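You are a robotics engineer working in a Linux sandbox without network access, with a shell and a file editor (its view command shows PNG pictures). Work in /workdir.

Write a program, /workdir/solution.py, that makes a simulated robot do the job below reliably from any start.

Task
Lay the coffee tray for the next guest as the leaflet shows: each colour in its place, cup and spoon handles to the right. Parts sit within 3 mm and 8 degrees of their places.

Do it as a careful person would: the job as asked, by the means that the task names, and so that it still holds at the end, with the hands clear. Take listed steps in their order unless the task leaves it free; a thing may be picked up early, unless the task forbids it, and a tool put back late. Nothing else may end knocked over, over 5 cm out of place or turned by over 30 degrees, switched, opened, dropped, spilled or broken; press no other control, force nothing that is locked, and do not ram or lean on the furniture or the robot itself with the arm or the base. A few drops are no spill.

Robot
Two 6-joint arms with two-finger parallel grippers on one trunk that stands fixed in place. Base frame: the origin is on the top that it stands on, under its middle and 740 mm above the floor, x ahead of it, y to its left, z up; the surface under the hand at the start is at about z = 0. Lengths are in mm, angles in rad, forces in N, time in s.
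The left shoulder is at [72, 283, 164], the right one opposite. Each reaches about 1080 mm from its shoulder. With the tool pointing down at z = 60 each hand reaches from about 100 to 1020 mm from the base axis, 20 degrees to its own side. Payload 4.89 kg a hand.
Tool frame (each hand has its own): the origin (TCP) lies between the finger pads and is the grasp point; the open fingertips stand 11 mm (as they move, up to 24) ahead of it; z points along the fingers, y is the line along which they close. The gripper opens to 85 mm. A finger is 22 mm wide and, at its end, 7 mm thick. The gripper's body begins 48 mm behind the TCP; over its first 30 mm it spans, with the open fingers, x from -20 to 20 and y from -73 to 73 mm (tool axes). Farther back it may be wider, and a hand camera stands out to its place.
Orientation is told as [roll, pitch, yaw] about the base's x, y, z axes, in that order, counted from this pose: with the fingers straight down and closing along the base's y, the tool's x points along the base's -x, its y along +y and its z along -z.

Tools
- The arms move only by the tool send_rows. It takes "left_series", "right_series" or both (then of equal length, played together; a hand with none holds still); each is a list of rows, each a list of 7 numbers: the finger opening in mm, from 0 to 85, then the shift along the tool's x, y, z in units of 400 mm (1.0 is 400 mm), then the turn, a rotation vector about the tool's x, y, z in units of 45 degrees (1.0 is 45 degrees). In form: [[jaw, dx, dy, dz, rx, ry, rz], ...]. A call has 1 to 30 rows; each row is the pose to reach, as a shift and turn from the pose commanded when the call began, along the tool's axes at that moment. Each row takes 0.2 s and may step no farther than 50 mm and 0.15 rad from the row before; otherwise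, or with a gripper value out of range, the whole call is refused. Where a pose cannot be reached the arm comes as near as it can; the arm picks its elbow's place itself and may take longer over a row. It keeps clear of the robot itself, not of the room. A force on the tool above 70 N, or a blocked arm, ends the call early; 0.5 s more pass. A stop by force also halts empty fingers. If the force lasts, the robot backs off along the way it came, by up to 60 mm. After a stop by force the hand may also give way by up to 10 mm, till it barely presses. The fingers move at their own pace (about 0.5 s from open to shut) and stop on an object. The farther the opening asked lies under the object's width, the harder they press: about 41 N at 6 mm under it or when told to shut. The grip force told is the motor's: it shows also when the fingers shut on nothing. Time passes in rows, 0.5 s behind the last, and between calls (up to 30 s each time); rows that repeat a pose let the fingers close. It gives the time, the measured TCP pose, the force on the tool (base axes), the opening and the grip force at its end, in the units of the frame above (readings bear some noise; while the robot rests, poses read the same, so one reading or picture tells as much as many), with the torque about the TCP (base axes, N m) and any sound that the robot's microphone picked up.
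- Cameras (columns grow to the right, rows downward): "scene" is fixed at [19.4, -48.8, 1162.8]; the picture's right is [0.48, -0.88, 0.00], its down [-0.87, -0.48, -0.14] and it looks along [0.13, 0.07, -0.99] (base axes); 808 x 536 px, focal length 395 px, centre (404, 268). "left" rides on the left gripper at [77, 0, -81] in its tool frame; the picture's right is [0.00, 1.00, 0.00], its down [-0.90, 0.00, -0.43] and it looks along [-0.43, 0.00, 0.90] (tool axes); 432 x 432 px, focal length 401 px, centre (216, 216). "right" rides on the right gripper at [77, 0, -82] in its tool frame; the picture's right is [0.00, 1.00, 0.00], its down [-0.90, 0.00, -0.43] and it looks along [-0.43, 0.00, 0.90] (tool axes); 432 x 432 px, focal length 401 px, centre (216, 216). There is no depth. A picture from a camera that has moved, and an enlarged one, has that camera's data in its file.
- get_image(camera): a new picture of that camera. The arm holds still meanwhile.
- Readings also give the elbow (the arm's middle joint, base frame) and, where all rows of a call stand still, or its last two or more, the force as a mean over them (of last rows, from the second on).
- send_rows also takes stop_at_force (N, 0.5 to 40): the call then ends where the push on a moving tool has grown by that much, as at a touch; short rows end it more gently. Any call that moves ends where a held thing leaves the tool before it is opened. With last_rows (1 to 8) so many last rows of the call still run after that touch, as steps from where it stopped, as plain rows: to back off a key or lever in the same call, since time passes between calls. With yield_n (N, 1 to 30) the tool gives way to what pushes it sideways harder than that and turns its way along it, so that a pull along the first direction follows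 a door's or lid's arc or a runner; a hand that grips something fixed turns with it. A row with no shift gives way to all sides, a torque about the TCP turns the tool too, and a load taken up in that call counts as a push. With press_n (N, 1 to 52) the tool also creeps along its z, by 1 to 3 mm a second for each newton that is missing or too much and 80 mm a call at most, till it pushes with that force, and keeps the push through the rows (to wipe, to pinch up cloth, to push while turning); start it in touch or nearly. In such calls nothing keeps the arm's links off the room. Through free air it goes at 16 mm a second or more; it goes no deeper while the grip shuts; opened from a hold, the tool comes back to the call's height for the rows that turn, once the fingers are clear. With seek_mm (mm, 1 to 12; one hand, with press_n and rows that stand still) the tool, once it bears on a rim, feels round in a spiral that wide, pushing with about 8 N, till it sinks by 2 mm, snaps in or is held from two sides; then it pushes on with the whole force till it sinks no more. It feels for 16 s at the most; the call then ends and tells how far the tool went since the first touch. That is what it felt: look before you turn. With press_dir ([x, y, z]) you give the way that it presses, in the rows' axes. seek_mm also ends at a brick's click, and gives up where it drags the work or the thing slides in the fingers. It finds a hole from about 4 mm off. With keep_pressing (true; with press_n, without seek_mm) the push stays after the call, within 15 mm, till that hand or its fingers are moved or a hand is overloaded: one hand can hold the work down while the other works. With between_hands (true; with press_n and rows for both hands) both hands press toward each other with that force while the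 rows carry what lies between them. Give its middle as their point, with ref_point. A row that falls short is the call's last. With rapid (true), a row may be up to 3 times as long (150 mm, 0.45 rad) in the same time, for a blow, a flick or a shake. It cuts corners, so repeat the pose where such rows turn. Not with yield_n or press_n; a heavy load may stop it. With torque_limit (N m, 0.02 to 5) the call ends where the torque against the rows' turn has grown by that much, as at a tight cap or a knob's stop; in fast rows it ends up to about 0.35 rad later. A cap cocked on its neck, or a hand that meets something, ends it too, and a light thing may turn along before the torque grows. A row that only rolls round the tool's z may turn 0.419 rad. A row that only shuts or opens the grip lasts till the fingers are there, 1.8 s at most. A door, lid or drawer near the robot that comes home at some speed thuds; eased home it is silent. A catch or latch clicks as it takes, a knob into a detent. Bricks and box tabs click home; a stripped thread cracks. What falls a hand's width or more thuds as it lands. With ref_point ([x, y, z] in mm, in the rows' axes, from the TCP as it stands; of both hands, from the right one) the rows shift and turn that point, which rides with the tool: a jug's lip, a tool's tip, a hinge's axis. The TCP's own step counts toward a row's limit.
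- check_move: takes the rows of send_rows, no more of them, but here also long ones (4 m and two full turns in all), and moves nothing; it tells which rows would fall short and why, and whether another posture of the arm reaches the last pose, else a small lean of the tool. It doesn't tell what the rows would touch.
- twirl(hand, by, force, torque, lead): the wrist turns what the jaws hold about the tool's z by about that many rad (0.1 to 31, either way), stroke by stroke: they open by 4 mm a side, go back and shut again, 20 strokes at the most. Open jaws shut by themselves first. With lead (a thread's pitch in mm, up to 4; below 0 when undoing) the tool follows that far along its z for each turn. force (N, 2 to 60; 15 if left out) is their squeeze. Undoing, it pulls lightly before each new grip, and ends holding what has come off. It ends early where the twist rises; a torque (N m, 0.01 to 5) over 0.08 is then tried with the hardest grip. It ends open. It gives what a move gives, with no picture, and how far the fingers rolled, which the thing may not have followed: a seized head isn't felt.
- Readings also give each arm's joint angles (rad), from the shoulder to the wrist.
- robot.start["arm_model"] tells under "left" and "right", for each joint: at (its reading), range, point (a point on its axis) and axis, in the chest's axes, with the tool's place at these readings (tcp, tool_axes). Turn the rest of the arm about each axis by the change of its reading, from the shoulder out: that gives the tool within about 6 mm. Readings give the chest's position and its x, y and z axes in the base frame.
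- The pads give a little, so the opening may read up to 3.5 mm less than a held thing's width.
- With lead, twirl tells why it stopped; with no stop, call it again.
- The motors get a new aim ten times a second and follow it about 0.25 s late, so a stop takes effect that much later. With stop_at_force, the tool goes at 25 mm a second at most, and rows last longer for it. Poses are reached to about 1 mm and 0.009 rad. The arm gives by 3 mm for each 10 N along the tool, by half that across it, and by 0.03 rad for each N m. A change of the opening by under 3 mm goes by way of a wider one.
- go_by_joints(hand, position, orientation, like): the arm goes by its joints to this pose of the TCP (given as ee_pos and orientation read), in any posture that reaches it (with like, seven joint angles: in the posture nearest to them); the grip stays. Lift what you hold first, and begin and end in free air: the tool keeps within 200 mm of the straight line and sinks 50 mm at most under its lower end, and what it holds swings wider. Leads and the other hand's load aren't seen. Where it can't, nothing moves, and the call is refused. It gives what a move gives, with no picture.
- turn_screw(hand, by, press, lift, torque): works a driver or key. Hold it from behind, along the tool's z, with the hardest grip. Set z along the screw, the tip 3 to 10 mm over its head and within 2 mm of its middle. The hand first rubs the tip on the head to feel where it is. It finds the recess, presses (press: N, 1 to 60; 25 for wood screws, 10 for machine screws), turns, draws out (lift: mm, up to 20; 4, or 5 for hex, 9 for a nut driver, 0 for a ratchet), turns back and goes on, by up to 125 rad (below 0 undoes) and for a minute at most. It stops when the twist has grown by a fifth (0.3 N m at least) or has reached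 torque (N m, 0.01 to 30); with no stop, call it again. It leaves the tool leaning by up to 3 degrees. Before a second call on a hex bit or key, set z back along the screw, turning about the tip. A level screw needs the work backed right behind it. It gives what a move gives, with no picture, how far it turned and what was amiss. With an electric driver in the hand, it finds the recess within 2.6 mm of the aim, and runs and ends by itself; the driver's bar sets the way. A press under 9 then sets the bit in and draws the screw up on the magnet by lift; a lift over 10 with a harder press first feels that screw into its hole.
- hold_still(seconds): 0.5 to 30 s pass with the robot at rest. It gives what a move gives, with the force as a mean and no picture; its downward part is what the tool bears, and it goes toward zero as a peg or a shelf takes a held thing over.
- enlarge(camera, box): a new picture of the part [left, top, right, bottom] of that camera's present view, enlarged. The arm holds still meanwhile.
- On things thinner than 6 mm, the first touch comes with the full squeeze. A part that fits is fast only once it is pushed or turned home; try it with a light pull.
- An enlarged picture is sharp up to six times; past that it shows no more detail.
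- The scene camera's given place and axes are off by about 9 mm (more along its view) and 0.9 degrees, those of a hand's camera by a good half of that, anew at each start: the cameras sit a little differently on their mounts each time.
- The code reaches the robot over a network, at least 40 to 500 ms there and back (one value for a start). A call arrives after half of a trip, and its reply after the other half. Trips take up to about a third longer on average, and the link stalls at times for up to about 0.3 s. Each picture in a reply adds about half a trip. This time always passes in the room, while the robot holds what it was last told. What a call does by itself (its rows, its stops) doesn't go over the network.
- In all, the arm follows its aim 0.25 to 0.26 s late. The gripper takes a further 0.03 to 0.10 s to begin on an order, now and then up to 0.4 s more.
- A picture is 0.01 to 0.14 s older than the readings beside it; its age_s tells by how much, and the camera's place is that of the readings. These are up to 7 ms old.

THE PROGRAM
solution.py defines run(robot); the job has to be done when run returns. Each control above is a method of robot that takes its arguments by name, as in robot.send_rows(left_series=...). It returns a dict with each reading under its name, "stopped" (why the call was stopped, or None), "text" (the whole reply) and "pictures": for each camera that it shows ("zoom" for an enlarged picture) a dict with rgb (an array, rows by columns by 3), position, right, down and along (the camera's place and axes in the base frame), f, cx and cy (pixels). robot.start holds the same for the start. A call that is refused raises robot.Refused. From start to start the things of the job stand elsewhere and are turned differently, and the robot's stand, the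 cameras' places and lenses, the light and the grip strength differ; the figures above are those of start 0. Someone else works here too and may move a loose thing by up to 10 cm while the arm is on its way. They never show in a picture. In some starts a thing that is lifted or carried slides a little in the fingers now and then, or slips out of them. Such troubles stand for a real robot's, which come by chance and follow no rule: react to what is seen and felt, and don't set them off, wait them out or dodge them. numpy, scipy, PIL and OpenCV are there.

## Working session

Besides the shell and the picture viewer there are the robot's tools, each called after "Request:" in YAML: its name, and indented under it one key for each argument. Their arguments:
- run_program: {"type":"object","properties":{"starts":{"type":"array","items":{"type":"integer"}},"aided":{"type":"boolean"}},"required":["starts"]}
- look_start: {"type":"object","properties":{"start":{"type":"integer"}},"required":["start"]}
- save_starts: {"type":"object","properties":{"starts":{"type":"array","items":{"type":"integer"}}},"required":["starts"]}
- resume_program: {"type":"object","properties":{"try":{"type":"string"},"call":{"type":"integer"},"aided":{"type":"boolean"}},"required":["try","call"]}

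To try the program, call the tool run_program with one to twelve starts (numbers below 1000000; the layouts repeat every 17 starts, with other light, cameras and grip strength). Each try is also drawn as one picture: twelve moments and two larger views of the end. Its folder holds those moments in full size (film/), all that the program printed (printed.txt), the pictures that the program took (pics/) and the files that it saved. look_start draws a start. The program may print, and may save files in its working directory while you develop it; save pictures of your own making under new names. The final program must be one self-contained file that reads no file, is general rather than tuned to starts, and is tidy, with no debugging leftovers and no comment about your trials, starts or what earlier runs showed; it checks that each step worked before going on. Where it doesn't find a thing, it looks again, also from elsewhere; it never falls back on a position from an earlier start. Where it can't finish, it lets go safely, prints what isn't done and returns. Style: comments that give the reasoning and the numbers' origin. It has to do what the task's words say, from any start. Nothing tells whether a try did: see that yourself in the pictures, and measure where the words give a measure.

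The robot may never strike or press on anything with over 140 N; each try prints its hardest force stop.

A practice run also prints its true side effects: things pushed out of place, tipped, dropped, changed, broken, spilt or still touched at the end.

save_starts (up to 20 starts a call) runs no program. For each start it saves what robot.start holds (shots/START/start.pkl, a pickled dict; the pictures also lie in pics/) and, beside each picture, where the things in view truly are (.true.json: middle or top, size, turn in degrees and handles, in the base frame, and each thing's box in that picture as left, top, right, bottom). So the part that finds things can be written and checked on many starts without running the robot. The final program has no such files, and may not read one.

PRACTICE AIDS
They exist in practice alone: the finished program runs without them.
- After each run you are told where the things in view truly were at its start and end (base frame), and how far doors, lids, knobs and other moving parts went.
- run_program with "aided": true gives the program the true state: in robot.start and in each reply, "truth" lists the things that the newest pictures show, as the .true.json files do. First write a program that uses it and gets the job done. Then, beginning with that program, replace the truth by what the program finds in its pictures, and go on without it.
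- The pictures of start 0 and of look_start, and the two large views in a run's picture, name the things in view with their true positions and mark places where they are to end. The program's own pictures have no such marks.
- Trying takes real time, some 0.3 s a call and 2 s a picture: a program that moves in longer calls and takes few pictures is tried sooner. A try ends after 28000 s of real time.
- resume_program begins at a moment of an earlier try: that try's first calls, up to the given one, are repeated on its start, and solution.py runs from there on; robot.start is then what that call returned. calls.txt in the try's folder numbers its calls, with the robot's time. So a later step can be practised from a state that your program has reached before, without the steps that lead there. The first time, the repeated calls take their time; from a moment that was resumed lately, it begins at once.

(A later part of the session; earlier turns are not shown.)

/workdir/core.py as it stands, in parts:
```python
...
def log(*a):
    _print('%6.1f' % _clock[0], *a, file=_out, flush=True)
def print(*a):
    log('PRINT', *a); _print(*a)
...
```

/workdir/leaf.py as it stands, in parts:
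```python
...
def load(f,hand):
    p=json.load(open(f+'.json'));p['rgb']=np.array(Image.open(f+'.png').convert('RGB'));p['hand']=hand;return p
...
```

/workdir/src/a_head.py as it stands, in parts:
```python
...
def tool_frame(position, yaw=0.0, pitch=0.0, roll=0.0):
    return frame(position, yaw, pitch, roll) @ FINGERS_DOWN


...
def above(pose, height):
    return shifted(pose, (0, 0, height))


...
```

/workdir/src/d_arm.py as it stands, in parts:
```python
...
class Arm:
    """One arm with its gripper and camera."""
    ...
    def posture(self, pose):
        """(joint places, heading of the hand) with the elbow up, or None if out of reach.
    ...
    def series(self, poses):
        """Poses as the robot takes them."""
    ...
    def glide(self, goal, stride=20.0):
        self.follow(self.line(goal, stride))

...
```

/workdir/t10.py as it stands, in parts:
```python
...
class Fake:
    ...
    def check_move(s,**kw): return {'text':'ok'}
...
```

```bash
cd /workdir && cat src/c_vision.py
```

```text
# ------------------------------------------------------------------------------------- vision

# China and steel stand out from wood most in blue.
PALENESS = unit(np.array([0.1, 0.6, 1.0]))


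def camera_frame(picture):
    pose = frame(picture["position"])
    left, _, right = np.linalg.svd(np.c_[picture["right"], picture["down"], picture["along"]])
    pose[:3, :3] = left @ right
    return pose


class View:
    """A picture from a hand camera, whose given pose is corrected by the arm's calibration."""

    def __init__(self, picture, arm):
        self.arm, self.tool = arm, arm.pose
        self.rgb = picture["rgb"].astype(np.float32)
        self.given = camera_frame(picture)
        self.f = picture["f"]
        self.centre = np.array([picture["cx"], picture["cy"]]) - 0.5
        self.size = np.array(self.rgb.shape[1::-1])
        # The square root evens out the contrast of edges in light and dark places.
        self.tones = 16 * np.sqrt(self.rgb + 4)
        self._measure_edges()
        self.open = self._open_pixels(arm.width)

    @property
    def pose(self):
        return self.given @ self.arm.mount

    def project(self, points, pose=None):
        local = apply(inv(self.pose if pose is None else pose), points)
        return local[..., :2] / np.maximum(local[..., 2:], 1) * self.f + self.centre

    def pixel_size(self, point):
        return norm(point - self.pose[:3, 3]) / self.f

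    def footprint(self):
        """The point of the table in the picture's middle, and how far the picture reaches from it."""
        far = -self.pose[2, 3] / self.pose[2, 2]
        return apply(self.pose, (0, 0, far)), (0.62 * far,) * 2

    def _measure_edges(self):
        """Per pixel, as complex numbers of length 0 to 1: the way in which it gets darker, and,
        with the angle doubled, the way in which any colour changes."""
        dx = ndimage.gaussian_filter(self.tones, (1, 1, 0), order=(0, 1, 0))
        dy = ndimage.gaussian_filter(self.tones, (1, 1, 0), order=(1, 0, 0))
        gradient = dx + 1j * dy
        power = (abs(gradient) ** 2).sum(-1)
        # Most of any picture is plain, so the median tells the grain.
        self.grain = np.sqrt(np.median(power))
        power += (2 + 2 * self.grain) ** 2
        self.darkening = (-gradient @ PALENESS / np.sqrt(power)).astype(np.complex64)
        self.flow = ((gradient ** 2).sum(-1) / power).astype(np.complex64)

    def _open_pixels(self, width):
        """The pixels that the hand's own fingers leave free."""
        free = np.ones(self.rgb.shape[:2], np.uint8)
        lead = tip_lead(width)
        for side in (-1, 1):
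            finger = np.vstack([oblong(12, 4.7, lead + 1, (0, side * (width / 2 + 3.5))),
                                oblong(14, 14, -30, (0, side * (width / 2 + 13)))])
            corners = self.project(apply(self.tool, finger)).round().astype(np.int32)
            cv2.fillConvexPoly(free, cv2.convexHull(corners), 0)
        return cv2.erode(free, np.ones((5, 5), np.uint8), borderValue=0) > 0

    def hide(self, shape, pose, margin):
        """Leave the pixels of a thing, and so many mm round it, out of what is measured next."""
        covered = np.zeros(self.open.shape, np.uint8)
        for hull in shape.hulls:
            if (apply(inv(self.pose) @ pose, hull)[:, 2] > 30).all():
                corners = self.project(apply(pose, hull)).round().astype(np.int32)
                cv2.fillConvexPoly(covered, cv2.convexHull(corners), 1)
        size = 2 * int(margin / self.pixel_size(pose[:3, 3])) + 1
        self.open = self.open & (cv2.dilate(covered, np.ones((size, size), np.uint8)) == 0)

    def at(self, image, pixels):
        index = np.clip(np.rint(pixels).astype(int), 0, self.size - 1)
        return image[index[..., 1], index[..., 0]]

    def shows(self, points):
        return self.at(self.open, self.project(points))

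    def colour(self, points):
        """Median colour at those of the points that are in the picture."""
        points = points[self.shows(points)]
        if not len(points):
            return np.full(3, np.nan)
        return np.median(self.at(self.rgb, self.project(points)), axis=0)

    def find_edges(self, pixels, normals, reach, darkening=False):
        """Distance along each normal to the strongest edge within reach, and its strength."""
        steps = np.arange(-reach - 2, reach + 2.25, 0.5)
        line = (pixels[:, None] + normals[:, None] * steps[:, None]).astype(np.float32)
        tones = cv2.remap(self.tones, line[..., 0], line[..., 1], cv2.INTER_LINEAR,
                          borderMode=cv2.BORDER_REPLICATE)
        slope = 2 * ndimage.gaussian_filter1d(tones, 1.5, axis=1, order=1)
        strength = -slope @ PALENESS if darkening else norm(slope, axis=-1)
        peaks = np.zeros_like(strength)
        peaks[:, 1:-1] = strength[:, 1:-1] * ((strength[:, 1:-1] >= strength[:, :-2])
                                              & (strength[:, 1:-1] > strength[:, 2:]))
        best = (peaks * np.exp(-(steps / reach) ** 2 / 2))[:, 3:-3].argmax(1) + 3
        rows = np.arange(len(best))
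        before, peak, after = (strength[rows, best + k] for k in (-1, 0, 1))
        between = np.clip((before - after) / np.minimum(before - 2 * peak + after, -1e-6), -1, 1)
        return steps[best] + between / 4, peaks[rows, best]


def along_polygon(corners, pixels, spacing):
    """Evenly spaced points of a closed polygon, with the outward normals of its picture."""
    sides = np.roll(pixels, -1, 0) - pixels
    lengths = norm(sides, axis=1)
    ends = np.cumsum(lengths)
    spacing = max(spacing, ends[-1] / 500)
    run = np.arange(min(spacing, ends[-1]) / 2, ends[-1], spacing)
    side = np.searchsorted(ends, run)
    share = 1 - (ends[side] - run) / lengths[side]
    points = corners[side] + share[:, None] * (np.roll(corners, -1, 0) - corners)[side]
    turning = np.sign((pixels[:, 0] * sides[:, 1] - pixels[:, 1] * sides[:, 0]).sum())
    return points, turning * unit(sides[side, ::-1] * (1, -1))


def outline(shape, pose, view, spacing=4.0):
    """Points (in the thing's frame) on the edges that the view should show, and their normals."""
    camera = inv(pose) @ view.pose
    hulls = []
    for piece in shape.hulls:
        pixels = view.project(piece, camera)
        corners = cv2.convexHull(pixels.astype(np.float32), returnPoints=False)[:, 0]
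        hulls.append((piece[corners], pixels[corners]))
    found = []
    for index, (corners, pixels) in enumerate(hulls):
        points, normals = along_polygon(corners, pixels, spacing)
        outside = view.project(points, camera) + 0.5 * normals
        bare = apply(pose, points)[:, 2] > shape.sunk.get(round(pose[2, 3], 1), -np.inf)
        for _, other in hulls[:index] + hulls[index + 1:]:
            sides, rays = np.roll(other, -1, 0) - other, outside[:, None] - other
            bare &= (sides[:, 0] * rays[..., 1] - sides[:, 1] * rays[..., 0] < 0).any(1)
        found.append((points[bare], normals[bare]))
    for faces, outward in ((shape.faces, 1), (shape.holes, -1)):
        for face in faces:
            if shape.pale or camera[2, 3] > face[0, 2]:
                points, normals = along_polygon(face, view.project(face, camera), spacing)
                found.append((points, outward * normals))
    return np.vstack([f[0] for f in found]), np.vstack([f[1] for f in found])


def scores_of(view, shape, pose, shifts, spacing=4.0, share=0.7):
    """How well the picture's edges follow the outline at each shift: near 1 on it, 0 off it.

    An outline of which less than `share` is in sight must not score fully on its few points.
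    """
    points, normals = outline(shape, pose, view, spacing)
    pixels = view.project(apply(pose, points) + shifts[:, None])
    ways = normals[:, 0] - 1j * normals[:, 1]
    if shape.pale:
        match = (view.at(view.darkening, pixels) * ways).real
        match *= abs(match)
    else:
        match = (view.at(view.flow, pixels) * ways ** 2).real
    # Points of a rare direction weigh more, or any straight edge would pass for a long thing.
    weights = ((normals @ normals.T) ** 16).sum(1) ** -0.5
    seen = view.at(view.open, pixels) * weights
    return (match * seen).sum(-1) / np.maximum(seen.sum(-1), share * weights.sum() + 1e-6)


def score_of(view, shape, pose, share=0.7):
    return float(scores_of(view, shape, pose, np.zeros((1, 3)), share=share)[0])


def search(view, shape, poses, middle, half, least):
    """Slide the poses over the table within `half` of `middle`; good fits as (score, pose).

    An outline changes with the line of sight, so it is drawn anew for each tile.
    """
    reach = np.vstack(shape.hulls + shape.faces)
    spacing = max(4.0, np.ptp(reach, axis=0).max() / view.pixel_size(middle) / 12)
    step = 1.5 * view.pixel_size(middle)
    tiles = np.ceil(np.array(half) / (40 * step)).astype(int)
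    tile = np.array(half) / tiles
    shifts = grid(*(np.arange(-h, h, step) for h in tile))
    hits = []
    for centre in middle + grid(*(h * (2 * np.arange(n) + 1 - n) for h, n in zip(tile, tiles))):
        centre[2] = 0
        inside = shifts[view.shows(centre + shifts + apply(poses[0], reach.mean(0)) * (0, 0, 1))]
        for pose in poses if len(inside) else ():
            pose = shifted(pose, centre)
            # A sparse outline weeds out most places before the whole one is tried.
            rough = scores_of(view, shape, pose, inside, 3 * spacing)
            likely = inside[np.argsort(-rough)[:min(150, (rough > 0.6 * least).sum())]]
            hits += [(score, shifted(pose, shift)) for score, shift
                     in zip(scores_of(view, shape, pose, likely, spacing), likely) if score > least]
    best = []
    for score, pose in sorted(hits, key=lambda hit: -hit[0]):
        if all(norm(pose[:2, 3] - other[:2, 3]) > 12 for _, other in best):
            best.append((score, pose))
    return best


def fit_edges(model, spread, reaches):
    """Parameters (starting from 0) that draw a model onto the edges of pictures.

    model(parameters) gives per picture (view, place, normals, darkening), where place(parameters)
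    are the pixels of its outline points. spread is how far each parameter is expected to be off.
    """
    spread = np.asarray(spread, float)
    values = np.zeros(len(spread))
    for reach in reaches:
        slopes, misses = [], []
        for view, place, normals, darkening in model(values):
            pixels = place(values)
            offset, strength = view.find_edges(pixels, normals, reach, darkening)
            good = view.at(view.open, pixels) & (strength > 2 + 2 * view.grain)
            slopes.append(np.stack([((place(values + 1e-3 * change) - pixels) * normals).sum(1)
                                    for change in np.diag(spread)], 1)[good] / 1e-3)
            misses.append(offset[good])
        slopes, misses = np.vstack(slopes), np.concatenate(misses)
        # Reweighted least squares: edges that belong to something else lose their say.
        change = np.zeros(len(spread))
        for scale in np.geomspace(reach, max(reach / 5, 0.5), 6):
            weights = 1 / (1 + ((misses - slopes @ change) / scale) ** 2) ** 2
            change = np.linalg.solve(slopes.T @ (slopes * weights[:, None]) + np.eye(len(spread)),
                                     slopes.T @ (weights * misses) - values / spread)
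        values = values + change * spread
    return values


def refine(views, shape, pose, moves, reaches=(5, 3, 2), share=0.7):
    """(score, pose) after correcting a pose by the given moves to fit the views' edges.

    moves is (axes, spread): a frame, and the expected error of a shift along and a turn about its
    x, y and z axes, 0 for what cannot change.
    """
    axes, spread = moves[0], np.array(moves[1], float)
    free, back = spread > 0, inv(axes) @ pose

    def posed(values):
        change = np.zeros(6)
        change[free] = values
        return axes @ frame(change[:3], *change[:2:-1]) @ back

    def model(values):
        for view in views:
            points, normals = outline(shape, posed(values), view)
            yield (view, lambda v, view=view, points=points: view.project(apply(posed(v), points)),
                   normals, shape.pale)

    pose = posed(fit_edges(model, spread[free], reaches))
    return np.mean([score_of(view, shape, pose, share) for view in views]), pose


def on_table(pose, turning=True):
    """The moves of a thing that rests on a level surface."""
    return frame(pose[:3, 3]), (5, 5, 0, 0, 0, 0.1 if turning else 0)


def tint(colour, white):
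    """A colour against the grey table's, as logarithms: red to green, blue to green, brightness.

    The pedestal keeps a channel that is nearly black from swaying the result.
    """
    logs = np.log((colour / white + 0.2) / 1.2)
    return np.array([logs[0] - logs[1], logs[2] - logs[1], logs.mean()])


def likeness(seen, wanted):
    """From 0 to 1. Shade makes a colour darker and deeper, but hardly changes its hue."""
    chroma = complex(*wanted[:2])
    miss = (complex(*seen[:2]) - chroma) * np.exp(-1j * np.angle(chroma))
    lighter = seen[2] - wanted[2]
    spreads = np.array([0.12, 0.13, 0.42]) + abs(chroma) * np.array(
        [0.6 if miss.real > 0 else 0.25, 0.1, 0 if lighter > 0 else 0.4])
    return np.exp(-norm((miss.real, miss.imag, lighter) / spreads) ** 2 / 2)


def best_of(fits):
    return max(fits, key=lambda fit: fit[0])


def sharpen(view, kind, pose):
    """(score, pose) of a resting part, from a rough sighting in a view from above."""
    if kind is not CUP or not upright(pose):
        return refine([view], kind.shape, pose, on_table(pose, not (kind.round and upright(pose))), (3, 2))
    pose = refine([view], CUP_RIM, pose, on_table(pose, False), (3, 2))[1]
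    pose = max((pose @ frame(yaw=yaw) for yaw in np.radians(np.arange(0, 360, 2))),
               key=lambda pose: score_of(view, CUP_HANDLE, pose))
    score, pose = refine([view], CUP_TOP, pose, on_table(pose), (3, 2))
    return max(score, score_of(view, CUP.shape, pose)), pose


def locate(view, kind, pose, within, from_above=True):
    """(score, pose) of a resting part that is expected within so many mm of a pose.

    Only a view from above shows where a cup's handle points.
    """
    cup = kind is CUP and upright(pose)
    start = shifted(pose, -pose[:3, 3] * (1, 1, 0))
    turns = (0,) if kind.round or cup else (0, -0.04, 0.04, -0.08, 0.08)
    hits = search(view, CUP_RIM if cup and from_above else kind.shape,
                  [frame(yaw=turn) @ start for turn in turns], pose[:3, 3], (within, within), 0.25)
    if not hits:
        return 0.0, pose
    if cup and not from_above:
        return refine([view], kind.shape, hits[0][1], on_table(hits[0][1], False), (3, 2))
    return sharpen(view, kind, hits[0][1])


def resting_poses(kind, pixel, level):
    """For each way in which a part can rest on a level: its poses at all turns, 3 pixels apart."""
    groups = []
    for pitch, roll in np.radians([(0, 0), *kind.tipped]):
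        pose = frame(pitch=pitch, roll=roll) @ frame(-kind.middle)
        pose = above(pose, level - apply(pose, kind.points)[:, 2].min())
        span = np.pi if kind is PACKET else 2 * np.pi
        step = span if kind.round and abs(np.cos(pitch)) > 0.99 else 3 * pixel / kind.radius
        groups.append([frame(yaw=yaw) @ pose for yaw in np.arange(0, span, step)])
    return groups


def locate_stray(top, side, kind, middle):
    """(score, pose) of a part that lies anyhow near a point, from two views of it."""
    views, fits, leaning = [top, side], [], []
    near = grid(*[np.arange(-6, 6.1, 1.0)] * 2)
    for poses in resting_poses(kind, top.pixel_size(middle), TRAY_TOP / 2):
        for _, pose in search(top, kind.shape, poses, middle, (30, 30), 0.2)[:1]:
            # The first view leaves open how far along its line of sight the part is.
            centre = apply(pose, kind.middle)
            sight = (top.pose[:3, 3] - centre) / (top.pose[2, 3] - centre[2])
            for level in {0.0, TRAY_TOP} | ({kind.waiting, kind.floor} if upright(pose) else set()):
                flat = shifted(pose, sight * (level - TRAY_TOP / 2))
                fits.append(refine(views, kind.shape, flat, on_table(flat), (6, 4, 2)))
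            # It may also lean on something.
            rises = np.outer(np.arange(-12, 50, 1.0), sight)
            for tilt in itertools.product(np.arange(-0.6, 0.61, 0.15), repeat=2):
                tilted = frame(centre, 0, *tilt) @ shifted(pose, -centre)
                first = scores_of(top, kind.shape, tilted, near, 6.0)
                tilted = shifted(tilted, near[first.argmax()])
                second = scores_of(side, kind.shape, tilted, rises, 6.0)
                leaning.append((first.max() + second.max(), shifted(tilted, rises[second.argmax()])))
    for _, pose in sorted(leaning, key=lambda fit: -fit[0])[:10]:
        score, pose = refine(views, kind.shape, pose,
                             (frame(apply(pose, kind.middle)), (3, 3, 3, 0.1, 0.1, 0.1)), (6, 4, 3, 2))
        # More freedom always fits a little better, so it is believed only on clear evidence.
        fits.append((score - 0.08, pose))
    score, pose = best_of(fits + [(0.0, frame(middle))])
    log("     stray", ["%.2f t%.0f z%.0f" % (s, np.degrees(tilt_of(p)), apply(p, kind.points)[:, 2].min()) for s, p in sorted(fits, key=lambda f: -f[0])[:4]])
    if kind is CUP and tilt_of(pose) < 0.01:
        pose = sharpen(top, kind, pose)[1]
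    return score, read_packet(views, pose) if kind is PACKET else pose


def read_packet(views, pose):
    """Of the four poses with a packet's outline, the one with its print upright.

    Both faces bear the name between 38 and 50 mm up, and nothing as far from the top.
    """
    def ink(pose):
        spreads = []
        for view in views:
            face = 4.5 * np.sign((inv(pose) @ view.pose)[1, 3])
            band = grid(np.arange(-22, 23), np.arange(40, 49), face)[:, (0, 2, 1)]
            spreads.append(view.at(view.tones, view.project(apply(pose, band))).std(0).sum())
        return sum(spreads)

    pose = max(pose, pose @ frame((0, 0, 2 * PACKET.middle[2]), pitch=np.pi), key=ink)
    # The face that is up will be the one toward the guest, where there is room for the hand.
    turned = pose @ frame(yaw=np.pi)
    return min(pose, turned, key=lambda pose: pose[1, 0] if upright(pose) else pose[2, 1])


def locate_in_hand(view, kind, held):
    """(score, pose in the tool's frame) of a gripped part.

    Between flat pads it can slide down and turn about the line along which they close.
    """
    pads = view.tool @ frame((0, 0, tip_lead(view.arm.width) - 10))
    pads = pads @ frame(pitch=np.arctan2(-pads[2, 0], -pads[2, 2]))     # z now points down
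    pose = refine([view], kind.shape, view.tool @ held, (pads, (0.1, 0.5, 0.1, 0, 0, 0)), (4, 2), 0.4)[1]

    def best_slide(pose, across):
        slides = np.array([(x, 0, z) for x in across for z in np.arange(-4, 22, 0.5)])
        shifts = slides @ pads[:3, :3].T
        scores = scores_of(view, kind.shape, pose, shifts, 6.0, 0.4) - abs(slides) @ (0.01, 0, 0.004)
        return scores.max(), shifted(pose, shifts[scores.argmax()])

    slid = refine([view], kind.shape, best_slide(pose, [0])[1], (pads, (0.3, 0.3, 1, 0, 0, 0)), (3, 2), 0.4)
    options = []
    for turn in np.radians(np.arange(-60, 61, 3)):
        score, turned = best_slide(pads @ frame(pitch=turn) @ inv(pads) @ pose, np.arange(-8, 8.1, 0.8))
        options.append((score - 0.15 * abs(turn), turned))
    turned = refine([view], kind.shape, best_of(options)[1], (pads, (0.7, 0.3, 0.7, 0, 0.03, 0)), (3, 2), 0.4)
    log("     in hand", *["%.2f %s %.1f |" % (s, (p - view.tool @ held)[:3, 3].round(1), np.degrees(rotvec(inv(view.tool) @ p @ inv(held)))[1]) for s, p in (slid, turned)])
    # A turn has to show clearly, as the freer fit always scores a little higher.
    score, pose = turned if turned[0] > slid[0] + 0.17 else slid
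    return score, inv(view.tool) @ pose


def tray_edges(tray, view):
    """The tray's sharpest edges, with normals that point from light to dark.

    A recess shows its pale floor: bounded by the rim on the camera's side, and by the foot of the
    wall on the far side.
    """
    camera = inv(tray) @ view.pose
    found = []
    for seat, radius in RECESSES:
        rim = ring(radius, TRAY_TOP, seat)
        near = (rim[:, :2] - seat) @ unit(camera[:2, 3] - seat) / radius
        rim[near < 0, 2] = SEAT_FLOOR
        flat = view.project(ring(radius, TRAY_TOP, seat), camera)
        sides = np.roll(flat, -1, 0) - np.roll(flat, 1, 0)
        normals = unit(sides[:, ::-1] * (1, -1))
        normals *= np.sign((normals * (flat - flat.mean(0))).sum(1, keepdims=True))
        found.append((rim[abs(near) > 0.3], normals[abs(near) > 0.3]))
    # The slots and the tray itself are dark; the wooden holder and pegs are light.
    dark = Shape([block(*TRAY_HALF, 0, TRAY_RIM - 0.5)], [oblong(*SLOT_HALF, HOLDER_TOP, slot) for slot in SLOTS])
    light = Shape([], [oblong(*HOLDER_HALF, HOLDER_TOP, SLOTS[1])] + [oblong(2.7, 2.8, PEG_TOP, peg) for peg in PEGS])
    for shape, spacing, sign in ((dark, 8.0, -1), (light, 6.0, 1)):
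        points, normals = outline(shape, tray, view, spacing)
        found.append((points, sign * normals))
    return np.vstack([f[0] for f in found]), np.vstack([f[1] for f in found])


def calibrate(views, tray):
    """Solve for the camera's mount and the tray's pose together, from views at several turns."""
    arm = views[0].arm
    first_mount = arm.mount

    def unpack(values):
        return (first_mount @ frame(values[:3], *values[3:6]),
                tray @ frame((*values[6:8], 0), values[8]))

    def model(values):
        arm.mount, pose = unpack(values)
        for view in views:
            points, normals = tray_edges(pose, view)

            def place(v, view=view, points=points):
                mount, pose = unpack(v)
                return view.project(apply(pose, points), view.given @ mount)
            yield view, place, normals, True

    # The mount is off by about 5 mm and half a degree.
    values = fit_edges(model, [6] * 3 + [0.01] * 3 + [8, 8, 0.03], (14, 10, 6, 4, 3, 2))
    arm.mount, tray = unpack(values)
    return tray, min(tray_match(tray, view) for view in views)


def follow_tray(tray, view, spread):
    """The tray's pose as this view shows it, if it is about `spread` mm off at most."""
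    def posed(values):
        return tray @ frame((*values[:2], 0), values[2])

    def model(values):
        points, normals = tray_edges(posed(values), view)
        return [(view, lambda v: view.project(apply(posed(v), points)), normals, True)]

    return posed(fit_edges(model, (spread, spread, spread / 200), (3 + 3 * spread, 3, 2)))


def tray_match(tray, view):
    """The share of the tray's visible edges that lie within 0.8 mm of where they should."""
    points, normals = tray_edges(tray, view)
    points = apply(tray, points)
    pixels = view.project(points)
    offset, strength = view.find_edges(pixels, normals, 4, darkening=True)
    seen = view.at(view.open, pixels)
    close = abs(offset) < 0.8 * view.f / norm(points - view.pose[:3, 3], axis=1)
    return (close & (strength > 3) & seen).sum() / max(seen.sum(), 10)
```

```bash
cd /workdir && ls runs | tail -20; grep -n "== cup 1" -A75 runs/017_start9/dev.txt | cut -c1-220; cat t10.py; python3 - <<'E'
import pickle
s=pickle.load(open('shots/9/start.pkl','rb'))
import pprint; pprint.pprint(s['arm_model'])
E
```

```text
006_start9
007_start0
008_start0
009_start1
010_start1
011_start1
012_start1
013_start0
014_start2
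014_start3
014_start4
014_start5
015_start2
016_start2
016_start4
017_start1
017_start6
017_start7
017_start8
017_start9
176: 478.4 == cup 1
177- 478.4    checkpoint 284
178- 483.0 plan right True 6.7 [59. 15.  0.]
179- 484.6   close 63 0.77 0.56 [ 274.62 -107.12    0.  ] [ 0.61 -0.73] -100.5 TRUE-est [-1.6  1.1  0.1] yaw 0.5 tilt 0
180- 489.3   grip 53.7 [-0.54  0.23  0.08]
181- 495.3      in hand 0.68 [ 0.4 -0.1  0.6] 0.0 | 0.75 [ 0.9  1.2 -0.1] -1.2 |
182- 495.3   held 64 0.68 [ 0.12 -0.45 -0.58] [ 0.  0. -0.] 53.7 TRUE-est [-1.9 -0.2  0.1] yaw 0.2 tilt 0
183- 495.3   tray 0.97 [0.44 0.23] 0.08
184- 500.4   over [ 0.01 -0.63 11.49] [ 0.01 -0.25 11.5 ]
185- 502.6   down True [ 0.11 -0.73  1.79]
186- 507.0   tray 1.0 [ 0.23 -0.14] 0.08
187- 507.0   laid cup 1 65 0.91 0.53 [ 0.16 -0.24] 0.8 TRUE-est [-1.4  0.5 -0.4] yaw 0.1 tilt 0
188- 507.0 == cup 2
189- 507.0    checkpoint 303
190- 510.7 plan right True 5.2 [ 93. -15.   0.]
191- 512.3   close 66 0.66 0.47 [ 329.67 -254.16    0.  ] [ 0.6  -0.48] -86.6 TRUE-est [-1.4  0.1  0.1] yaw -1.4 tilt 0
192- 517.1   grip 53.2 [ 0.77 -0.36 -1.12]
193- 518.7    check 21 right hand would fall short: row 21 (row 21: the arm would meet the robot's body; short by 29.0 mm and 0.0 rad; no clear
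194- 518.7    check 21 right hand would fall short: row 21 (row 21: the arm would meet the robot's body; short by 29.0 mm and 0.0 rad; no clear
195- 518.7    check 22 right hand would fall short: row 22 (row 22: the arm would meet the robot's body; short by 32.0 mm and 0.0 rad; no clear
196- 518.7 MISHAP! it cannot be laid as it is held
197- 526.4   set down [ 373.2 -204.1   51.3] 0
198- 531.7    seen 67 cup 0.88 [ 375.72 -203.09]
199- 531.7    lead 67 0.88 [ 366.63 -209.36   27.85] 0
200- 567.9      stray ['0.76 t0 z0', '0.70 t1 z-0', '0.69 t1 z-0', '0.69 t1 z0']
201- 567.9    examined 68 69 0.7 [ 375.86 -202.83    0.  ] [-151.   -0.    0.] TRUE-est [-0.7  1.1  0.1] yaw -0.0 tilt 0
202- 567.9 MISHAP it cannot be laid as it is held
203- 598.0 plan right True 4.5 [ 29. -15.   0.]
204- 599.6   close 70 0.68 0.57 [ 375.93 -202.88    0.  ] [ 0.07 -0.05] -151.0 TRUE-est [-0.8  1.1  0.1] yaw -0.0 tilt 0
205- 604.5   grip 53.1 [-0.9   0.49 -0.67]
206- 606.1    check 23 right hand would fall short: row 21, 22, 23 (row 21: the arm would meet the robot's body; short by 5.0 mm and 0.0 rad; n
207- 606.1    check 24 right hand would fall short: row 22, 23, 24 (row 22: the arm would meet the robot's body; short by 4.0 mm and 0.0 rad; n
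208- 606.1    check 25 right hand would fall short: row 23, 24, 25 (row 23: the arm would meet the robot's body; short by 5.0 mm and 0.0 rad; n
209- 606.1 MISHAP! it cannot be laid as it is held
210- 614.2   set down [ 376.  -213.6   51.4] 0
211- 619.5    seen 71 cup 0.91 [ 376.98 -213.96]
212- 619.5    lead 71 0.91 [ 366.86 -209.52   27.85] 0
213- 655.6      stray ['0.84 t0 z0', '0.78 t1 z-1', '0.78 t1 z-1', '0.78 t1 z-0']
214- 655.6    examined 72 73 0.83 [ 376.92 -213.93    0.  ] [151.  -0.   0.] TRUE-est [0.2 0.5 0.1] yaw -0.1 tilt 0
215- 655.6 MISHAP it cannot be laid as it is held
216- 683.4 plan right True 5.2 [-29. -15.   0.]
217- 685.0   close 74 0.64 0.62 [ 377.17 -213.93    0.  ] [ 0.24 -0.  ] 151.1 TRUE-est [-0.   0.5  0.1] yaw -0.1 tilt 0
218- 689.7   grip 53.0 [ 0.31  0.53 -0.27]
219- 691.4    check 26 right hand would fall short: row 26 (row 26: the arm would meet the robot's body; short by 30.0 mm and 0.0 rad; no clear
220- 691.4    check 28 right hand would fall short: row 28 (row 28: the arm would meet the robot's body; short by 32.0 mm and 0.0 rad; no clear
221- 691.4    check 29 right hand would fall short: row 29 (row 29: the arm would meet the robot's body; short by 31.0 mm and 0.0 rad; no clear
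222- 691.4 MISHAP! it cannot be laid as it is held
223- 701.6   set down [ 364.  -201.8   50.4] 0
224- 706.9    seen 75 cup 0.87 [ 364.66 -199.88]
225- 706.9    lead 75 0.87 [ 365.78 -210.87   27.85] 0
226- 743.1      stray ['0.81 t0 z0', '0.76 t1 z-0', '0.64 t4 z-3', '0.60 t5 z-2']
227- 743.1    examined 76 77 0.76 [ 364.54 -199.98    0.  ] [-90.  -0.   0.] TRUE-est [-1.6 -0.   0.1] yaw -0.3 tilt 0
228- 743.1 MISHAP it cannot be laid as it is held
229- 766.9 plan right True 5.1 [ 90. -15.   0.]
230- 768.5   close 78 0.64 0.57 [ 364.76 -199.95    0.  ] [0.22 0.03] -89.7 TRUE-est [-1.9 -0.1  0.1] yaw -0.3 tilt 0
231- 773.4   grip 53.3 [0.88 1.07 0.09]
232- 775.0    check 22 right hand would fall short: row 20, 21, 22 (row 20: the arm would meet the robot's body; short by 9.0 mm and 0.0 rad; n
233- 775.0    check 23 right hand would fall short: row 21, 22, 23 (row 21: the arm would meet the robot's body; short by 8.0 mm and 0.0 rad; n
234- 775.0    check 23 right hand would fall short: row 21, 22, 23 (row 21: the arm would meet the robot's body; short by 8.0 mm and 0.0 rad; n
235- 775.0 MISHAP! it cannot be laid as it is held
236- 783.1   set down [ 357.7 -206.    49.7] 0
237- 788.4    seen 79 cup 0.84 [ 355.4 -204.7]
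238- 788.4    lead 79 0.84 [ 365.45 -209.3    27.85] 0
239- 831.4      stray ['0.82 t0 z0', '0.77 t1 z0', '0.77 t1 z0', '0.77 t1 z0']
240- 831.4    examined 80 81 0.8 [ 355.62 -204.82    0.  ] [-30.  -0.   0.] TRUE-est [-0.7 -0.6  0.1] yaw -0.2 tilt 0
241- 831.4 MISHAP it cannot be laid as it is held
242- 863.5 plan right True 5.9 [150. -15.   0.]
243- 865.1   close 82 0.61 0.47 [ 355.62 -204.94    0.  ] [-0.01 -0.12] -29.8 TRUE-est [-0.7 -0.5  0.1] yaw -0.2 tilt 0
244- 870.0   grip 53.1 [-0.48  0.07 -0.17]
245- 871.6    check 19 right hand would fall short: row 17, 18, 19 (row 17: the arm would meet the robot's body; short by 11.0 mm and 0.0 rad; 
246- 871.6    check 19 right hand would fall short: row 17, 18, 19 (row 17: the arm would meet the robot's body; short by 11.0 mm and 0.0 rad; 
247- 871.6    check 22 right hand would fall short: row 20, 21, 22 (row 20: the arm would meet the robot's body; short by 10.0 mm and 0.0 rad; 
248- 871.6 MISHAP! it cannot be laid as it is held
249- 885.4   set down [ 366.8 -219.3   50.7] 0
250- 890.7    seen 83 cup 0.83 [ 366.31 -221.43]
251- 890.7    lead 83 0.83 [ 365.38 -210.42   27.85] 0
from t5 import *
import json,core
class Fake:
    class Refused(Exception): pass
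    def __init__(s,start):
        s.start=start;s.r={k:v for k,v in start.items()};s.rows=0
    def check_move(s,**kw): return {'text':'ok'}
    def send_rows(s,**kw):
        for n in('left','right'):
            if n+'_series' in kw:
                r,p,y=s.r[n+'_orientation'];P=tool_frame(s.r[n+'_ee_pos'],y,p,r);prev=np.eye(4)
                for row in kw[n+'_series']:
                    row=np.array(row);st=np.eye(4);st[:3,3]=row[1:4]*400;st[:3,:3]=Rotation.from_rotvec(row[4:]*np.pi/4).as_matrix()
                    assert norm(st[:3,3]-prev[:3,3])<50 and norm(rotvec(inv(prev)@st))<.15;prev=st;s.rows+=1
                P=P@st;y,p,r=angles(P@FINGERS_DOWN);s.r[n+'_ee_pos']=P[:3,3];s.r[n+'_orientation']=[r,p,y];s.r[n+'_grip_width']=row[0]
        s.r['stopped']=None;return s.r
def world(s):
    th=[]
    for c in('scene','left','right'):
        for t in json.load(open('shots/%d/pics/000_%s.true.json'%(s,c)))['things']:
            if not any(u['name']==t['name'] and u['centre']==t['centre'] for u in th): th.append(t)
    return th
def setup(s):
    rb=Fake(pickle.load(open('shots/%d/start.pkl'%s,'rb')));job=Job(rb);th=world(s)
    tr=[t for t in th if t['name']=='coffee tray']
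    if not tr:
        p=[t['centre'] for t in th if t['name']=='tea packet'];sp=[t['centre'] for t in th if t['name']=='espresso spoon']
        c=(np.mean(p,0)[:2]-(22,-330)) if len(p)==3 else (np.mean(sp,0)[:2]-(-81,273));tr=[{'centre':c}]
    tr=tr[0];tray=frame((*tr['centre'][:2],0));job.set_tray(tray);job.arm=job.arms[1]
    lf=([t for t in th if t['name']=='leaflet']+[{'centre':tray[:2,3]+(250,0),'yaw':-90}])[0];lp=frame((*lf['centre'][:2],0),np.radians(lf['yaw']+90))@frame((-96.5,0,0))
    job.room.solids['leaflet']=[leaflet_solid(lp)]
    job.room.solids["wall"] = [prism(block(100, 3000, 0, 3000, (AREA_X[1] + 100, 0)), tray)]
    job.room.solids["beyond"] = [prism(block(500, 500, 0, height, (0, AREA_Y[1] + 500 + gap)), tray) for gap, height in ((5, 115), (180, 320))]
    for a in job.arms:
        a.glide(shifted(a.pose, (-60, 0, 400 - a.pose[2, 3])), 40)
        if norm(tray[:2,3]-a.base[:2])<800: a.tray=tray
    job.park(job.arms[0]);T=truths(th)
    for kind,seats in STEPS:
        so=Sort(kind,None)
        for x,y in seats: job.places.append(Place(kind.name,so,frame((x,y,kind.floor),HANDLE_RIGHT)))
        for k,p in T:
            if k is kind:
                if k is SPOON: p[2,3]=13
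                p[2,3]=k.waiting;job.add(Thing(so,p))
    return rb,job
if __name__=='__main__':
  last=[None];core.log=lambda *a:last.__setitem__(0,a)
  for s in map(int,sys.argv[1:]):
    rb,job=setup(s);out=[];t0=time.time()
    for pl in job.places:
        c=[t for t in job.loose if t.sort is pl.sort]
        if not c:
            if pl.sort.kind is POT: pl.thing=Thing(pl.sort,job.tray@pl.seat)
            out.append(pl.name[:3]+'?');continue
        t=c[0];k=t.sort.kind
        try:
            grip,pose=job.reach_for(t,pl);arm=job.arm;info=last[0]
            arm.glide(pose);arm.opening=arm.width=grip.width;hold=Hold(t,grip,inv(pose)@t.pose)
            arm.carry(k,hold.pose);job.room.solids.setdefault("stands", []).extend(job.room.solids[t, "stand"]);job.forget(t);arm.glide(above(pose,22+k.depth))
            n0=rb.rows;i=job.carry_to(hold,job.goal(pl)@k.spins,k.depth+HOVER);G=job.goal(pl)@k.spins[i]@inv(hold.pose);n=rb.rows-n0
            arm.glide(G);pl.thing=t;job.put(t,G@hold.pose);job.let_go(grip)
            out.append('%s:%s%s c%.0f p%.0f n%d'%(pl.name[:3],arm.name[0],'' if info[2] else ' INDIRECT',info[3],info[4][1],n))
        except (Mishap,TypeError) as e:
            out.append('%s:FAIL(%s %s)'%(pl.name,e,t.pose[:2,3]));job.forget(t);job.arm.load=np.zeros((0,4));job.arm.glide(above(job.arm.aim,80))
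            if k is POT: pl.thing=t
    print(s,'%.0fs'%(time.time()-t0),' | '.join(out))
{'left': {'at': [0.72466, 0.14661, 0.0, 1.48597, 1.63276, 1.5708, 0.72466],
          'axis': [[0.0, 0.0, -1.0],
                   [0.6629, 0.7487, 0.0],
                   [0.0, 0.0, 0.0],
                   [0.6629, 0.7487, 0.0],
                   [-0.6629, -0.7487, 0.0],
                   [0.7487, -0.6629, 0.0001],
                   [0.0, 0.0001, 1.0]],
          'point': [[60.0, 420.0, 0.0],
                    [-31.5, 316.7, 0.0],
                    [-31.5, 316.7, 0.0],
                    [101.9, 373.6, 420.5],
                    [394.8, 114.2, 396.2],
                    [310.6, 19.2, 396.2],
                    [385.5, -47.1, 296.2]],
          'range': [[-2.96706, 2.96706],
                    [-1.65806, 1.95477],
                    [0.0, 0.0],
                    [0.03491, 2.86234],
                    [-1.15192, 4.76475],
                    [-2.96706, 2.96706],
                    [-3.05433, 3.05433]],
          'slides': [False, False, False, False, False, False, False],
          'tcp': [385.5, -47.2, 154.2],
          'tool_axes': [[-1.0, 0.0, 0.0],
                        [0.0, 1.0, -0.0001],
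                        [0.0, -0.0001, -1.0]]},
 'right': {'at': [-1.27095, 0.12863, 0.0, 1.47899, 1.60762, 1.57062, -1.27095],
           'axis': [[0.0, 0.0, 1.0],
                    [0.9554, 0.2953, 0.0],
                    [0.0, 0.0, 0.0],
                    [0.9554, 0.2953, 0.0],
                    [-0.9554, -0.2953, 0.0],
                    [-0.2953, 0.9554, -0.0001],
                    [0.0001, 0.0, -1.0]],
           'point': [[60.0, -420.0, 0.0],
                     [191.8, -379.2, 0.0],
                     [191.8, -379.2, 0.0],
                     [82.8, -470.0, 421.5],
                     [198.5, -844.3, 407.1],
                     [319.8, -806.8, 407.1],
                     [349.3, -902.3, 307.1]],
           'range': [[-2.96706, 2.96706],
                     [-1.65806, 1.95477],
                     [0.0, 0.0],
                     [0.03491, 2.86234],
                     [-1.15192, 4.76475],
                     [-2.96706, 2.96706],
                     [-3.05433, 3.05433]],
           'slides': [False, False, False, False, False, False, False],
           'tcp': [349.4, -902.3, 165.0],
           'tool_axes': [[-1.0, 0.0, -0.0001],
                         [0.0, 1.0, 0.0],
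                         [0.0001, 0.0, -1.0]]}}
```

```bash
cd /workdir && python3 - <<'E'
import pickle,re,collections,glob
seen=collections.Counter();ex={}
for d in sorted(glob.glob('runs/01[3-7]*')):
    try: L=pickle.load(open(d+'/log.pkl','rb'))
    except Exception as e: continue
    for n,k,kw,r in L['calls']:
        if k=='check_move' and 'fall short' in r['text']:
            t=re.sub(r'-?\d+\.?\d*','N',r['text']); t=re.sub(r'(N, )+','',t)
            seen[t]+=1; ex[t]=(d,n,r['text'])
for t,c in seen.most_common(): print(c,ex[t][0],ex[t][1],ex[t][2][:520],'\n')
E
sed -n 251,420p runs/017_start9/dev.txt | grep -v "stray\|lead\|in hand" | cut -c1-170 | head -70
```

```text
27 runs/017_start9 650 right hand would fall short: row 8, 9, 10 (row 8: the arm would meet the robot's body; short by 3.0 mm and 0.087 rad; no clear posture reaches the last pose from here; it does with the tool turned by [-0.227, -0.122, 0.035] rad about the base axes) 

9 runs/016_start2 612 left hand would fall short: row 30 (row 30: the arm would meet the robot's body; short by 58.0 mm and 0.0 rad; no clear posture reaches the last pose from here; it does with the tool turned by [0.14, 0.227, 0.454] rad about the base axes) 

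9 runs/017_start9 609 right hand would fall short: row 4, 5, 6, 7, 8, 9, 10, 11, 12, 13, 14, 15, 16, 17, 18, 19 (row 4: the arm would meet the robot's body; short by 4.0 mm and 0.105 rad; another posture of the arm reaches the last pose) 

4 runs/016_start2 609 left hand would fall short: row 10, 11, 12, 13, 14, 15 (row 10: the arm would meet the robot's body; short by 22.0 mm and 0.087 rad; another posture of the arm reaches the last pose) 

3 runs/016_start2 615 left hand would fall short: row 11, 15 (row 11: the arm would meet the robot's body; short by 10.0 mm and 0.0 rad; no clear posture reaches the last pose from here) 

 926.9    examined 84 85 0.79 [ 366.56 -221.47    0.  ] [90. -0.  0.] TRUE-est [ 0.4 -0.5  0.1] yaw -0.5 tilt 0
 926.9 MISHAP it cannot be laid as it is held
 953.8 plan right True 6.0 [-90. -15.   0.]
 955.4   close 86 0.0 0.0 [ 366.56 -221.47    0.  ] [0. 0.] 89.5 TRUE-est [ 84.4 -23.5   0.1] yaw -1.5 tilt 0
 955.4 MISHAP! it is not where it was seen
 960.7    seen 87 cup 0.73 [ 449.71 -245.28]
 960.7 MISHAP it is not where it was seen
 960.7 == spoon 1
 960.7    checkpoint 440
 965.6 plan right False 4.8 [-89. -15.   0.]
 968.7   close 88 0.78 0.77 [ 207.71 -238.26   13.  ] [0.62 0.13] -89.5 TRUE-est [-0.7  1.1 -0.5] yaw -0.5 tilt 0
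 972.9   grip 7.9 [0.09 0.07 0.38]
 974.3 MISHAP! it cannot be laid as it is held
 978.4   set down [ 208.3 -241.3   40.5] False
 983.7    zoom 90 spoon 0.82 [ 206.76 -237.78] []
 983.7    seen 89 spoon 0.82 [ 206.76 -237.78]
1010.4    examined 91 92 0.6 [ 206.79 -238.23   13.  ] [-90.  -0.   0.] TRUE-est [ 0.2  1.1 -0.5] yaw 0.3 tilt 0
1010.4 MISHAP it cannot be laid as it is held
1016.5 plan right False 12.1 [-90. -45.   0.]
1019.5   close 93 0.64 0.64 [ 207.03 -235.46   13.  ] [0.24 2.78] -90.5 TRUE-est [-0.  -1.7 -0.5] yaw 0.5 tilt 0
1023.4   grip 7.8 [-0.65  0.43 -0.25]
1024.9 MISHAP! it cannot be laid as it is held
1029.6   set down [ 208.4 -230.6   35.2] False
1035.7    zoom 95 spoon 0.81 [ 208.47 -238.51] []
1035.7    seen 94 spoon 0.81 [ 208.47 -238.51]
1064.2    examined 96 97 0.61 [ 208.07 -239.09   13.  ] [-90.  -0.   0.] TRUE-est [-0.1  0.9 -0.5] yaw 0.2 tilt 0
1064.2 MISHAP it cannot be laid as it is held
1075.5 plan right False 18.6 [90. 15.  0.]
1078.6   close 98 0.68 0.34 [ 209.19 -238.85   13.  ] [1.12 0.23] -90.0 TRUE-est [-1.2  0.7 -0.5] yaw -0.0 tilt 0
1082.5   grip 7.8 [ 0.36  0.99 -0.53]
1084.0 MISHAP! it cannot be laid as it is held
1088.1   set down [ 209.5 -242.1   41.5] False
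1093.2    zoom 100 spoon 0.0 [ 263.3  -264.97] []
1093.2    zoom 101 spoon 0.23 [ 209.42 -242.45] []
1093.2    check 11 right hand would fall short: row 9, 10, 11 (row 9: the arm would meet the robot's body; short by 9.0 mm and 0.052 rad; n
1093.2    check 13 right hand would fall short: row 11, 12, 13 (row 11: the arm would meet the robot's body; short by 30.0 mm and 0.017 rad
1093.2    check 14 right hand would fall short: row 12, 13, 14 (row 12: the arm would meet the robot's body; short by 29.0 mm and 0.0 rad; 
1123.4    check 5 right hand would fall short: row 4, 5 (row 4: the arm would meet the robot's body; short by 4.0 mm and 0.087 rad; no cle
1123.4    check 6 right hand would fall short: row 5, 6 (row 5: the arm would meet the robot's body; short by 3.0 mm and 0.087 rad; no cle
1123.4    check 6 right hand would fall short: row 5, 6 (row 5: the arm would meet the robot's body; short by 3.0 mm and 0.087 rad; no cle
1125.3    examined 102 103 0.14 [ 174.07 -396.4    18.  ] [138.  -0.   0.] TRUE-est [ 35.8 158.5  -2.5] yaw 132.0 tilt 49
1132.8    examined 104 105 0.19 [ 371.97 -324.55    8.59] [174.  -9. -13.] TRUE-est [-129.4   88.2    4. ] yaw 95.6 tilt 0
1142.7    examined 106 107 0.26 [ 278.67 -326.98    7.05] [180.  -1. -25.] TRUE-est [-35.9  91.    5.7] yaw 90.1 tilt 0
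1170.4    examined 108 109 0.18 [ 244.59 -326.77   18.  ] [ 4. -0.  0.] TRUE-est [-1.4 89.8 -5.5] yaw -94.2 tilt 0
1170.4 MISHAP it cannot be laid as it is held
1176.5 plan right True 2.2 [-90.  -0.   0.]
1179.5   close 110 0.82 0.77 [ 242.89 -238.06   13.  ] [-0.77 -0.79] -89.8 TRUE-est [ 0.1  0.9 -0.5] yaw -0.2 tilt 0
1183.5   grip 8.2 [-0.04 -0.21 -0.32]
1190.9   held 111 0.88 [ 0.17 -0.19 -0.33] [-0.  0. -0.] 8.2 TRUE-est [ 0.2  0.4 -0.4] yaw -0.1 tilt 0
1190.9   tray 0.94 [-0.03  0.01] 0.12
1194.1   over [ 1.01 -0.03  8.53] [ 0.4  -0.01  8.57]
1196.3   down True [ 0.71  0.07 -0.07]
1201.1   tray 0.98 [-0.16  0.27] 0.13
1201.1   laid spoon 1 112 0.94 0.8 [1.03 0.1 ] 0.1 TRUE-est [-0.3  0.4 -1. ] yaw -0.2 tilt 0
1201.1 == spoon 2
1201.1    checkpoint 551
1206.4    zoom 114 spoon 0.24 [ 67.5  -18.65] []
1206.4    zoom 115 spoon 0.16 [ 470.65 -249.91] [('cup', 0.63)]
1206.4    zoom 116 spoon 0.29 [ 210.53 -238.32] []
1206.4    zoom 117 spoon 0.14 [ 190.33 -254.38] []
1206.4    zoom 118 spoon 0.11 [ 208.84 -260.91] []
1206.4    zoom 119 spoon 0.0 [ 448.74 -245.33] [('cup', 0.7)]
1229.0    zoom 123 spoon 0.4 [ 212.49 -238.58] []
1229.0    seen 122 spoon 0.4 [ 212.49 -238.58]
1236.3 plan right False 6.7 [-84. -15.   0.]
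1239.5   close 124 0.43 0.42 [ 209.94 -240.62   13.  ] [-2.56 -2.04] -89.6 TRUE-est [0.1 2.5 2.5] yaw -0.4 tilt 49
1239.5 MISHAP! it is not where it was seen
1244.9    zoom 126 spoon 0.19 [ 209.53 -235.64] []
1244.9    zoom 127 spoon 0.17 [ 206.99 -238.52] []
1275.2    examined 128 129 0.28 [ 300.53 -319.96   46.98] [-178.   14.  -60.] TRUE-est [-90.5  84.1 -30.2] yaw 87.6 tilt 49
```

```bash
cd /workdir && sh build.sh && cat src/a_head.py src/b_things.py src/c_vision.py src/d_arm.py > solution.py && cat >> solution.py <<'E'

def run(robot):
    import pickle
    rng = np.random.default_rng(1)
    arm = Arm(robot, "right")
    out = []
    goal = tool_frame((480, -480, 330))
    arm.glide(goal, 30)
    for n in range(1300):
        z = rng.choice([10, 20, 35, 50, 75, 110, 160, 220, 300, 400], p=[.15,.15,.15,.13,.1,.08,.07,.07,.05,.05])
        yaw = rng.uniform(-2.8, 2.8)
        pitch = rng.choice([0, 1, 1, 1]) * rng.uniform(-1, 1) * rng.choice([0.3, 0.6, 1.2])
        az = rng.uniform(-0.5, 0.0)
        poses = []
        for r in np.arange(520, -200, -1.0):
            p = tool_frame(arm.base * (1, 1, 0) + (r * np.cos(az), r * np.sin(az), z), yaw, pitch)
            if arm.posture(p) is None:
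                if poses: break
                continue
            poses.append(r)
        if len(poses) < 60: continue
        rs = poses[-1] + np.arange(23, -6, -1) * 5.0
        mk = lambda r: tool_frame(arm.base * (1, 1, 0) + (r * np.cos(az), r * np.sin(az), z), yaw, pitch)
        rows = [above(mk(rs[0] + 100), 60)] + [mk(r) for r in rs]
        try:
            t = robot.check_move(**arm.series(rows))["text"]
        except robot.Refused as e:
            t = "REFUSED " + str(e)
        out.append((np.array(rows), t))
    pickle.dump((robot.start["arm_model"], out), open("map.pkl", "wb"))
    print(len(out))
E
```

```text
(no output)
```

Request:
run_program:
  starts: [9]
  aided: true

```text
start 9: the program ran to its end; ended at 258 s after 1271 calls; force stops 0; side effects: none; picture: runs/018_start9/film.png
truly, at the start (base frame, mm): tea packet middle [328.0, -840.0, 38.0], turned -90.0 degrees; tea packet middle [373.0, -840.0, 38.0], turned -90.0 degrees; tea packet middle [283.0, -840.0, 38.0], turned -90.0 degrees; coffee capsule middle [245.0, -1016.0, 15.0], turned 65.0 degrees; coffee capsule middle [322.0, -955.0, 15.0], turned -126.0 degrees; coffee capsule middle [463.0, -925.0, 15.0], turned 43.0 degrees; coffee capsule middle [466.0, -815.0, 15.0], turned -25.0 degrees; milk pot middle [59.0, -609.0, 14.0], turned 112.0 degrees; milk pot middle [59.0, -849.0, 14.0], turned 112.0 degrees; sugar pot middle [69.0, -228.0, 22.0], turned 51.0 degrees; sugar pot lid middle [565.0, -170.0, 14.0], turned 20.0 degrees; espresso cup middle [330.0, -265.0, 28.0], turned -88.0 degrees; espresso cup middle [272.0, -117.0, 28.0], turned -100.0 degrees; lamp shade middle [388.0, 75.0, 54.0], turned -90.0 degrees; shade finial middle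 [223.0, 50.0, 14.0], turned -90.0 degrees; opal tube middle [348.0, 225.0, 45.0], turned -90.0 degrees
truly, at the end (base frame, mm): tea packet middle [328.0, -840.0, 38.0], turned -90.0 degrees; tea packet middle [373.0, -840.0, 38.0], turned -90.0 degrees; tea packet middle [283.0, -840.0, 38.0], turned -90.0 degrees; coffee capsule middle [245.0, -1016.0, 15.0], turned 65.0 degrees; coffee capsule middle [322.0, -955.0, 15.0], turned -126.0 degrees; coffee capsule middle [463.0, -925.0, 15.0], turned 43.0 degrees; coffee capsule middle [466.0, -815.0, 15.0], turned -25.0 degrees; milk pot middle [59.0, -609.0, 14.0], turned 112.0 degrees; milk pot middle [59.0, -849.0, 14.0], turned 112.0 degrees; sugar pot middle [69.0, -228.0, 22.0], turned 51.0 degrees; sugar pot lid middle [565.0, -170.0, 14.0], turned 20.0 degrees; espresso cup middle [330.0, -265.0, 28.0], turned -88.0 degrees; espresso cup middle [272.0, -117.0, 28.0], turned -100.0 degrees; leaflet middle [537.0, -519.0, 133.0], turned -89.0 degrees; lamp shade middle [388.0, 75.0, 54.0], turned -90.0 degrees; shade finial middle [223.0, 50.0, 14.0], turned -90.0 degrees
1270
```

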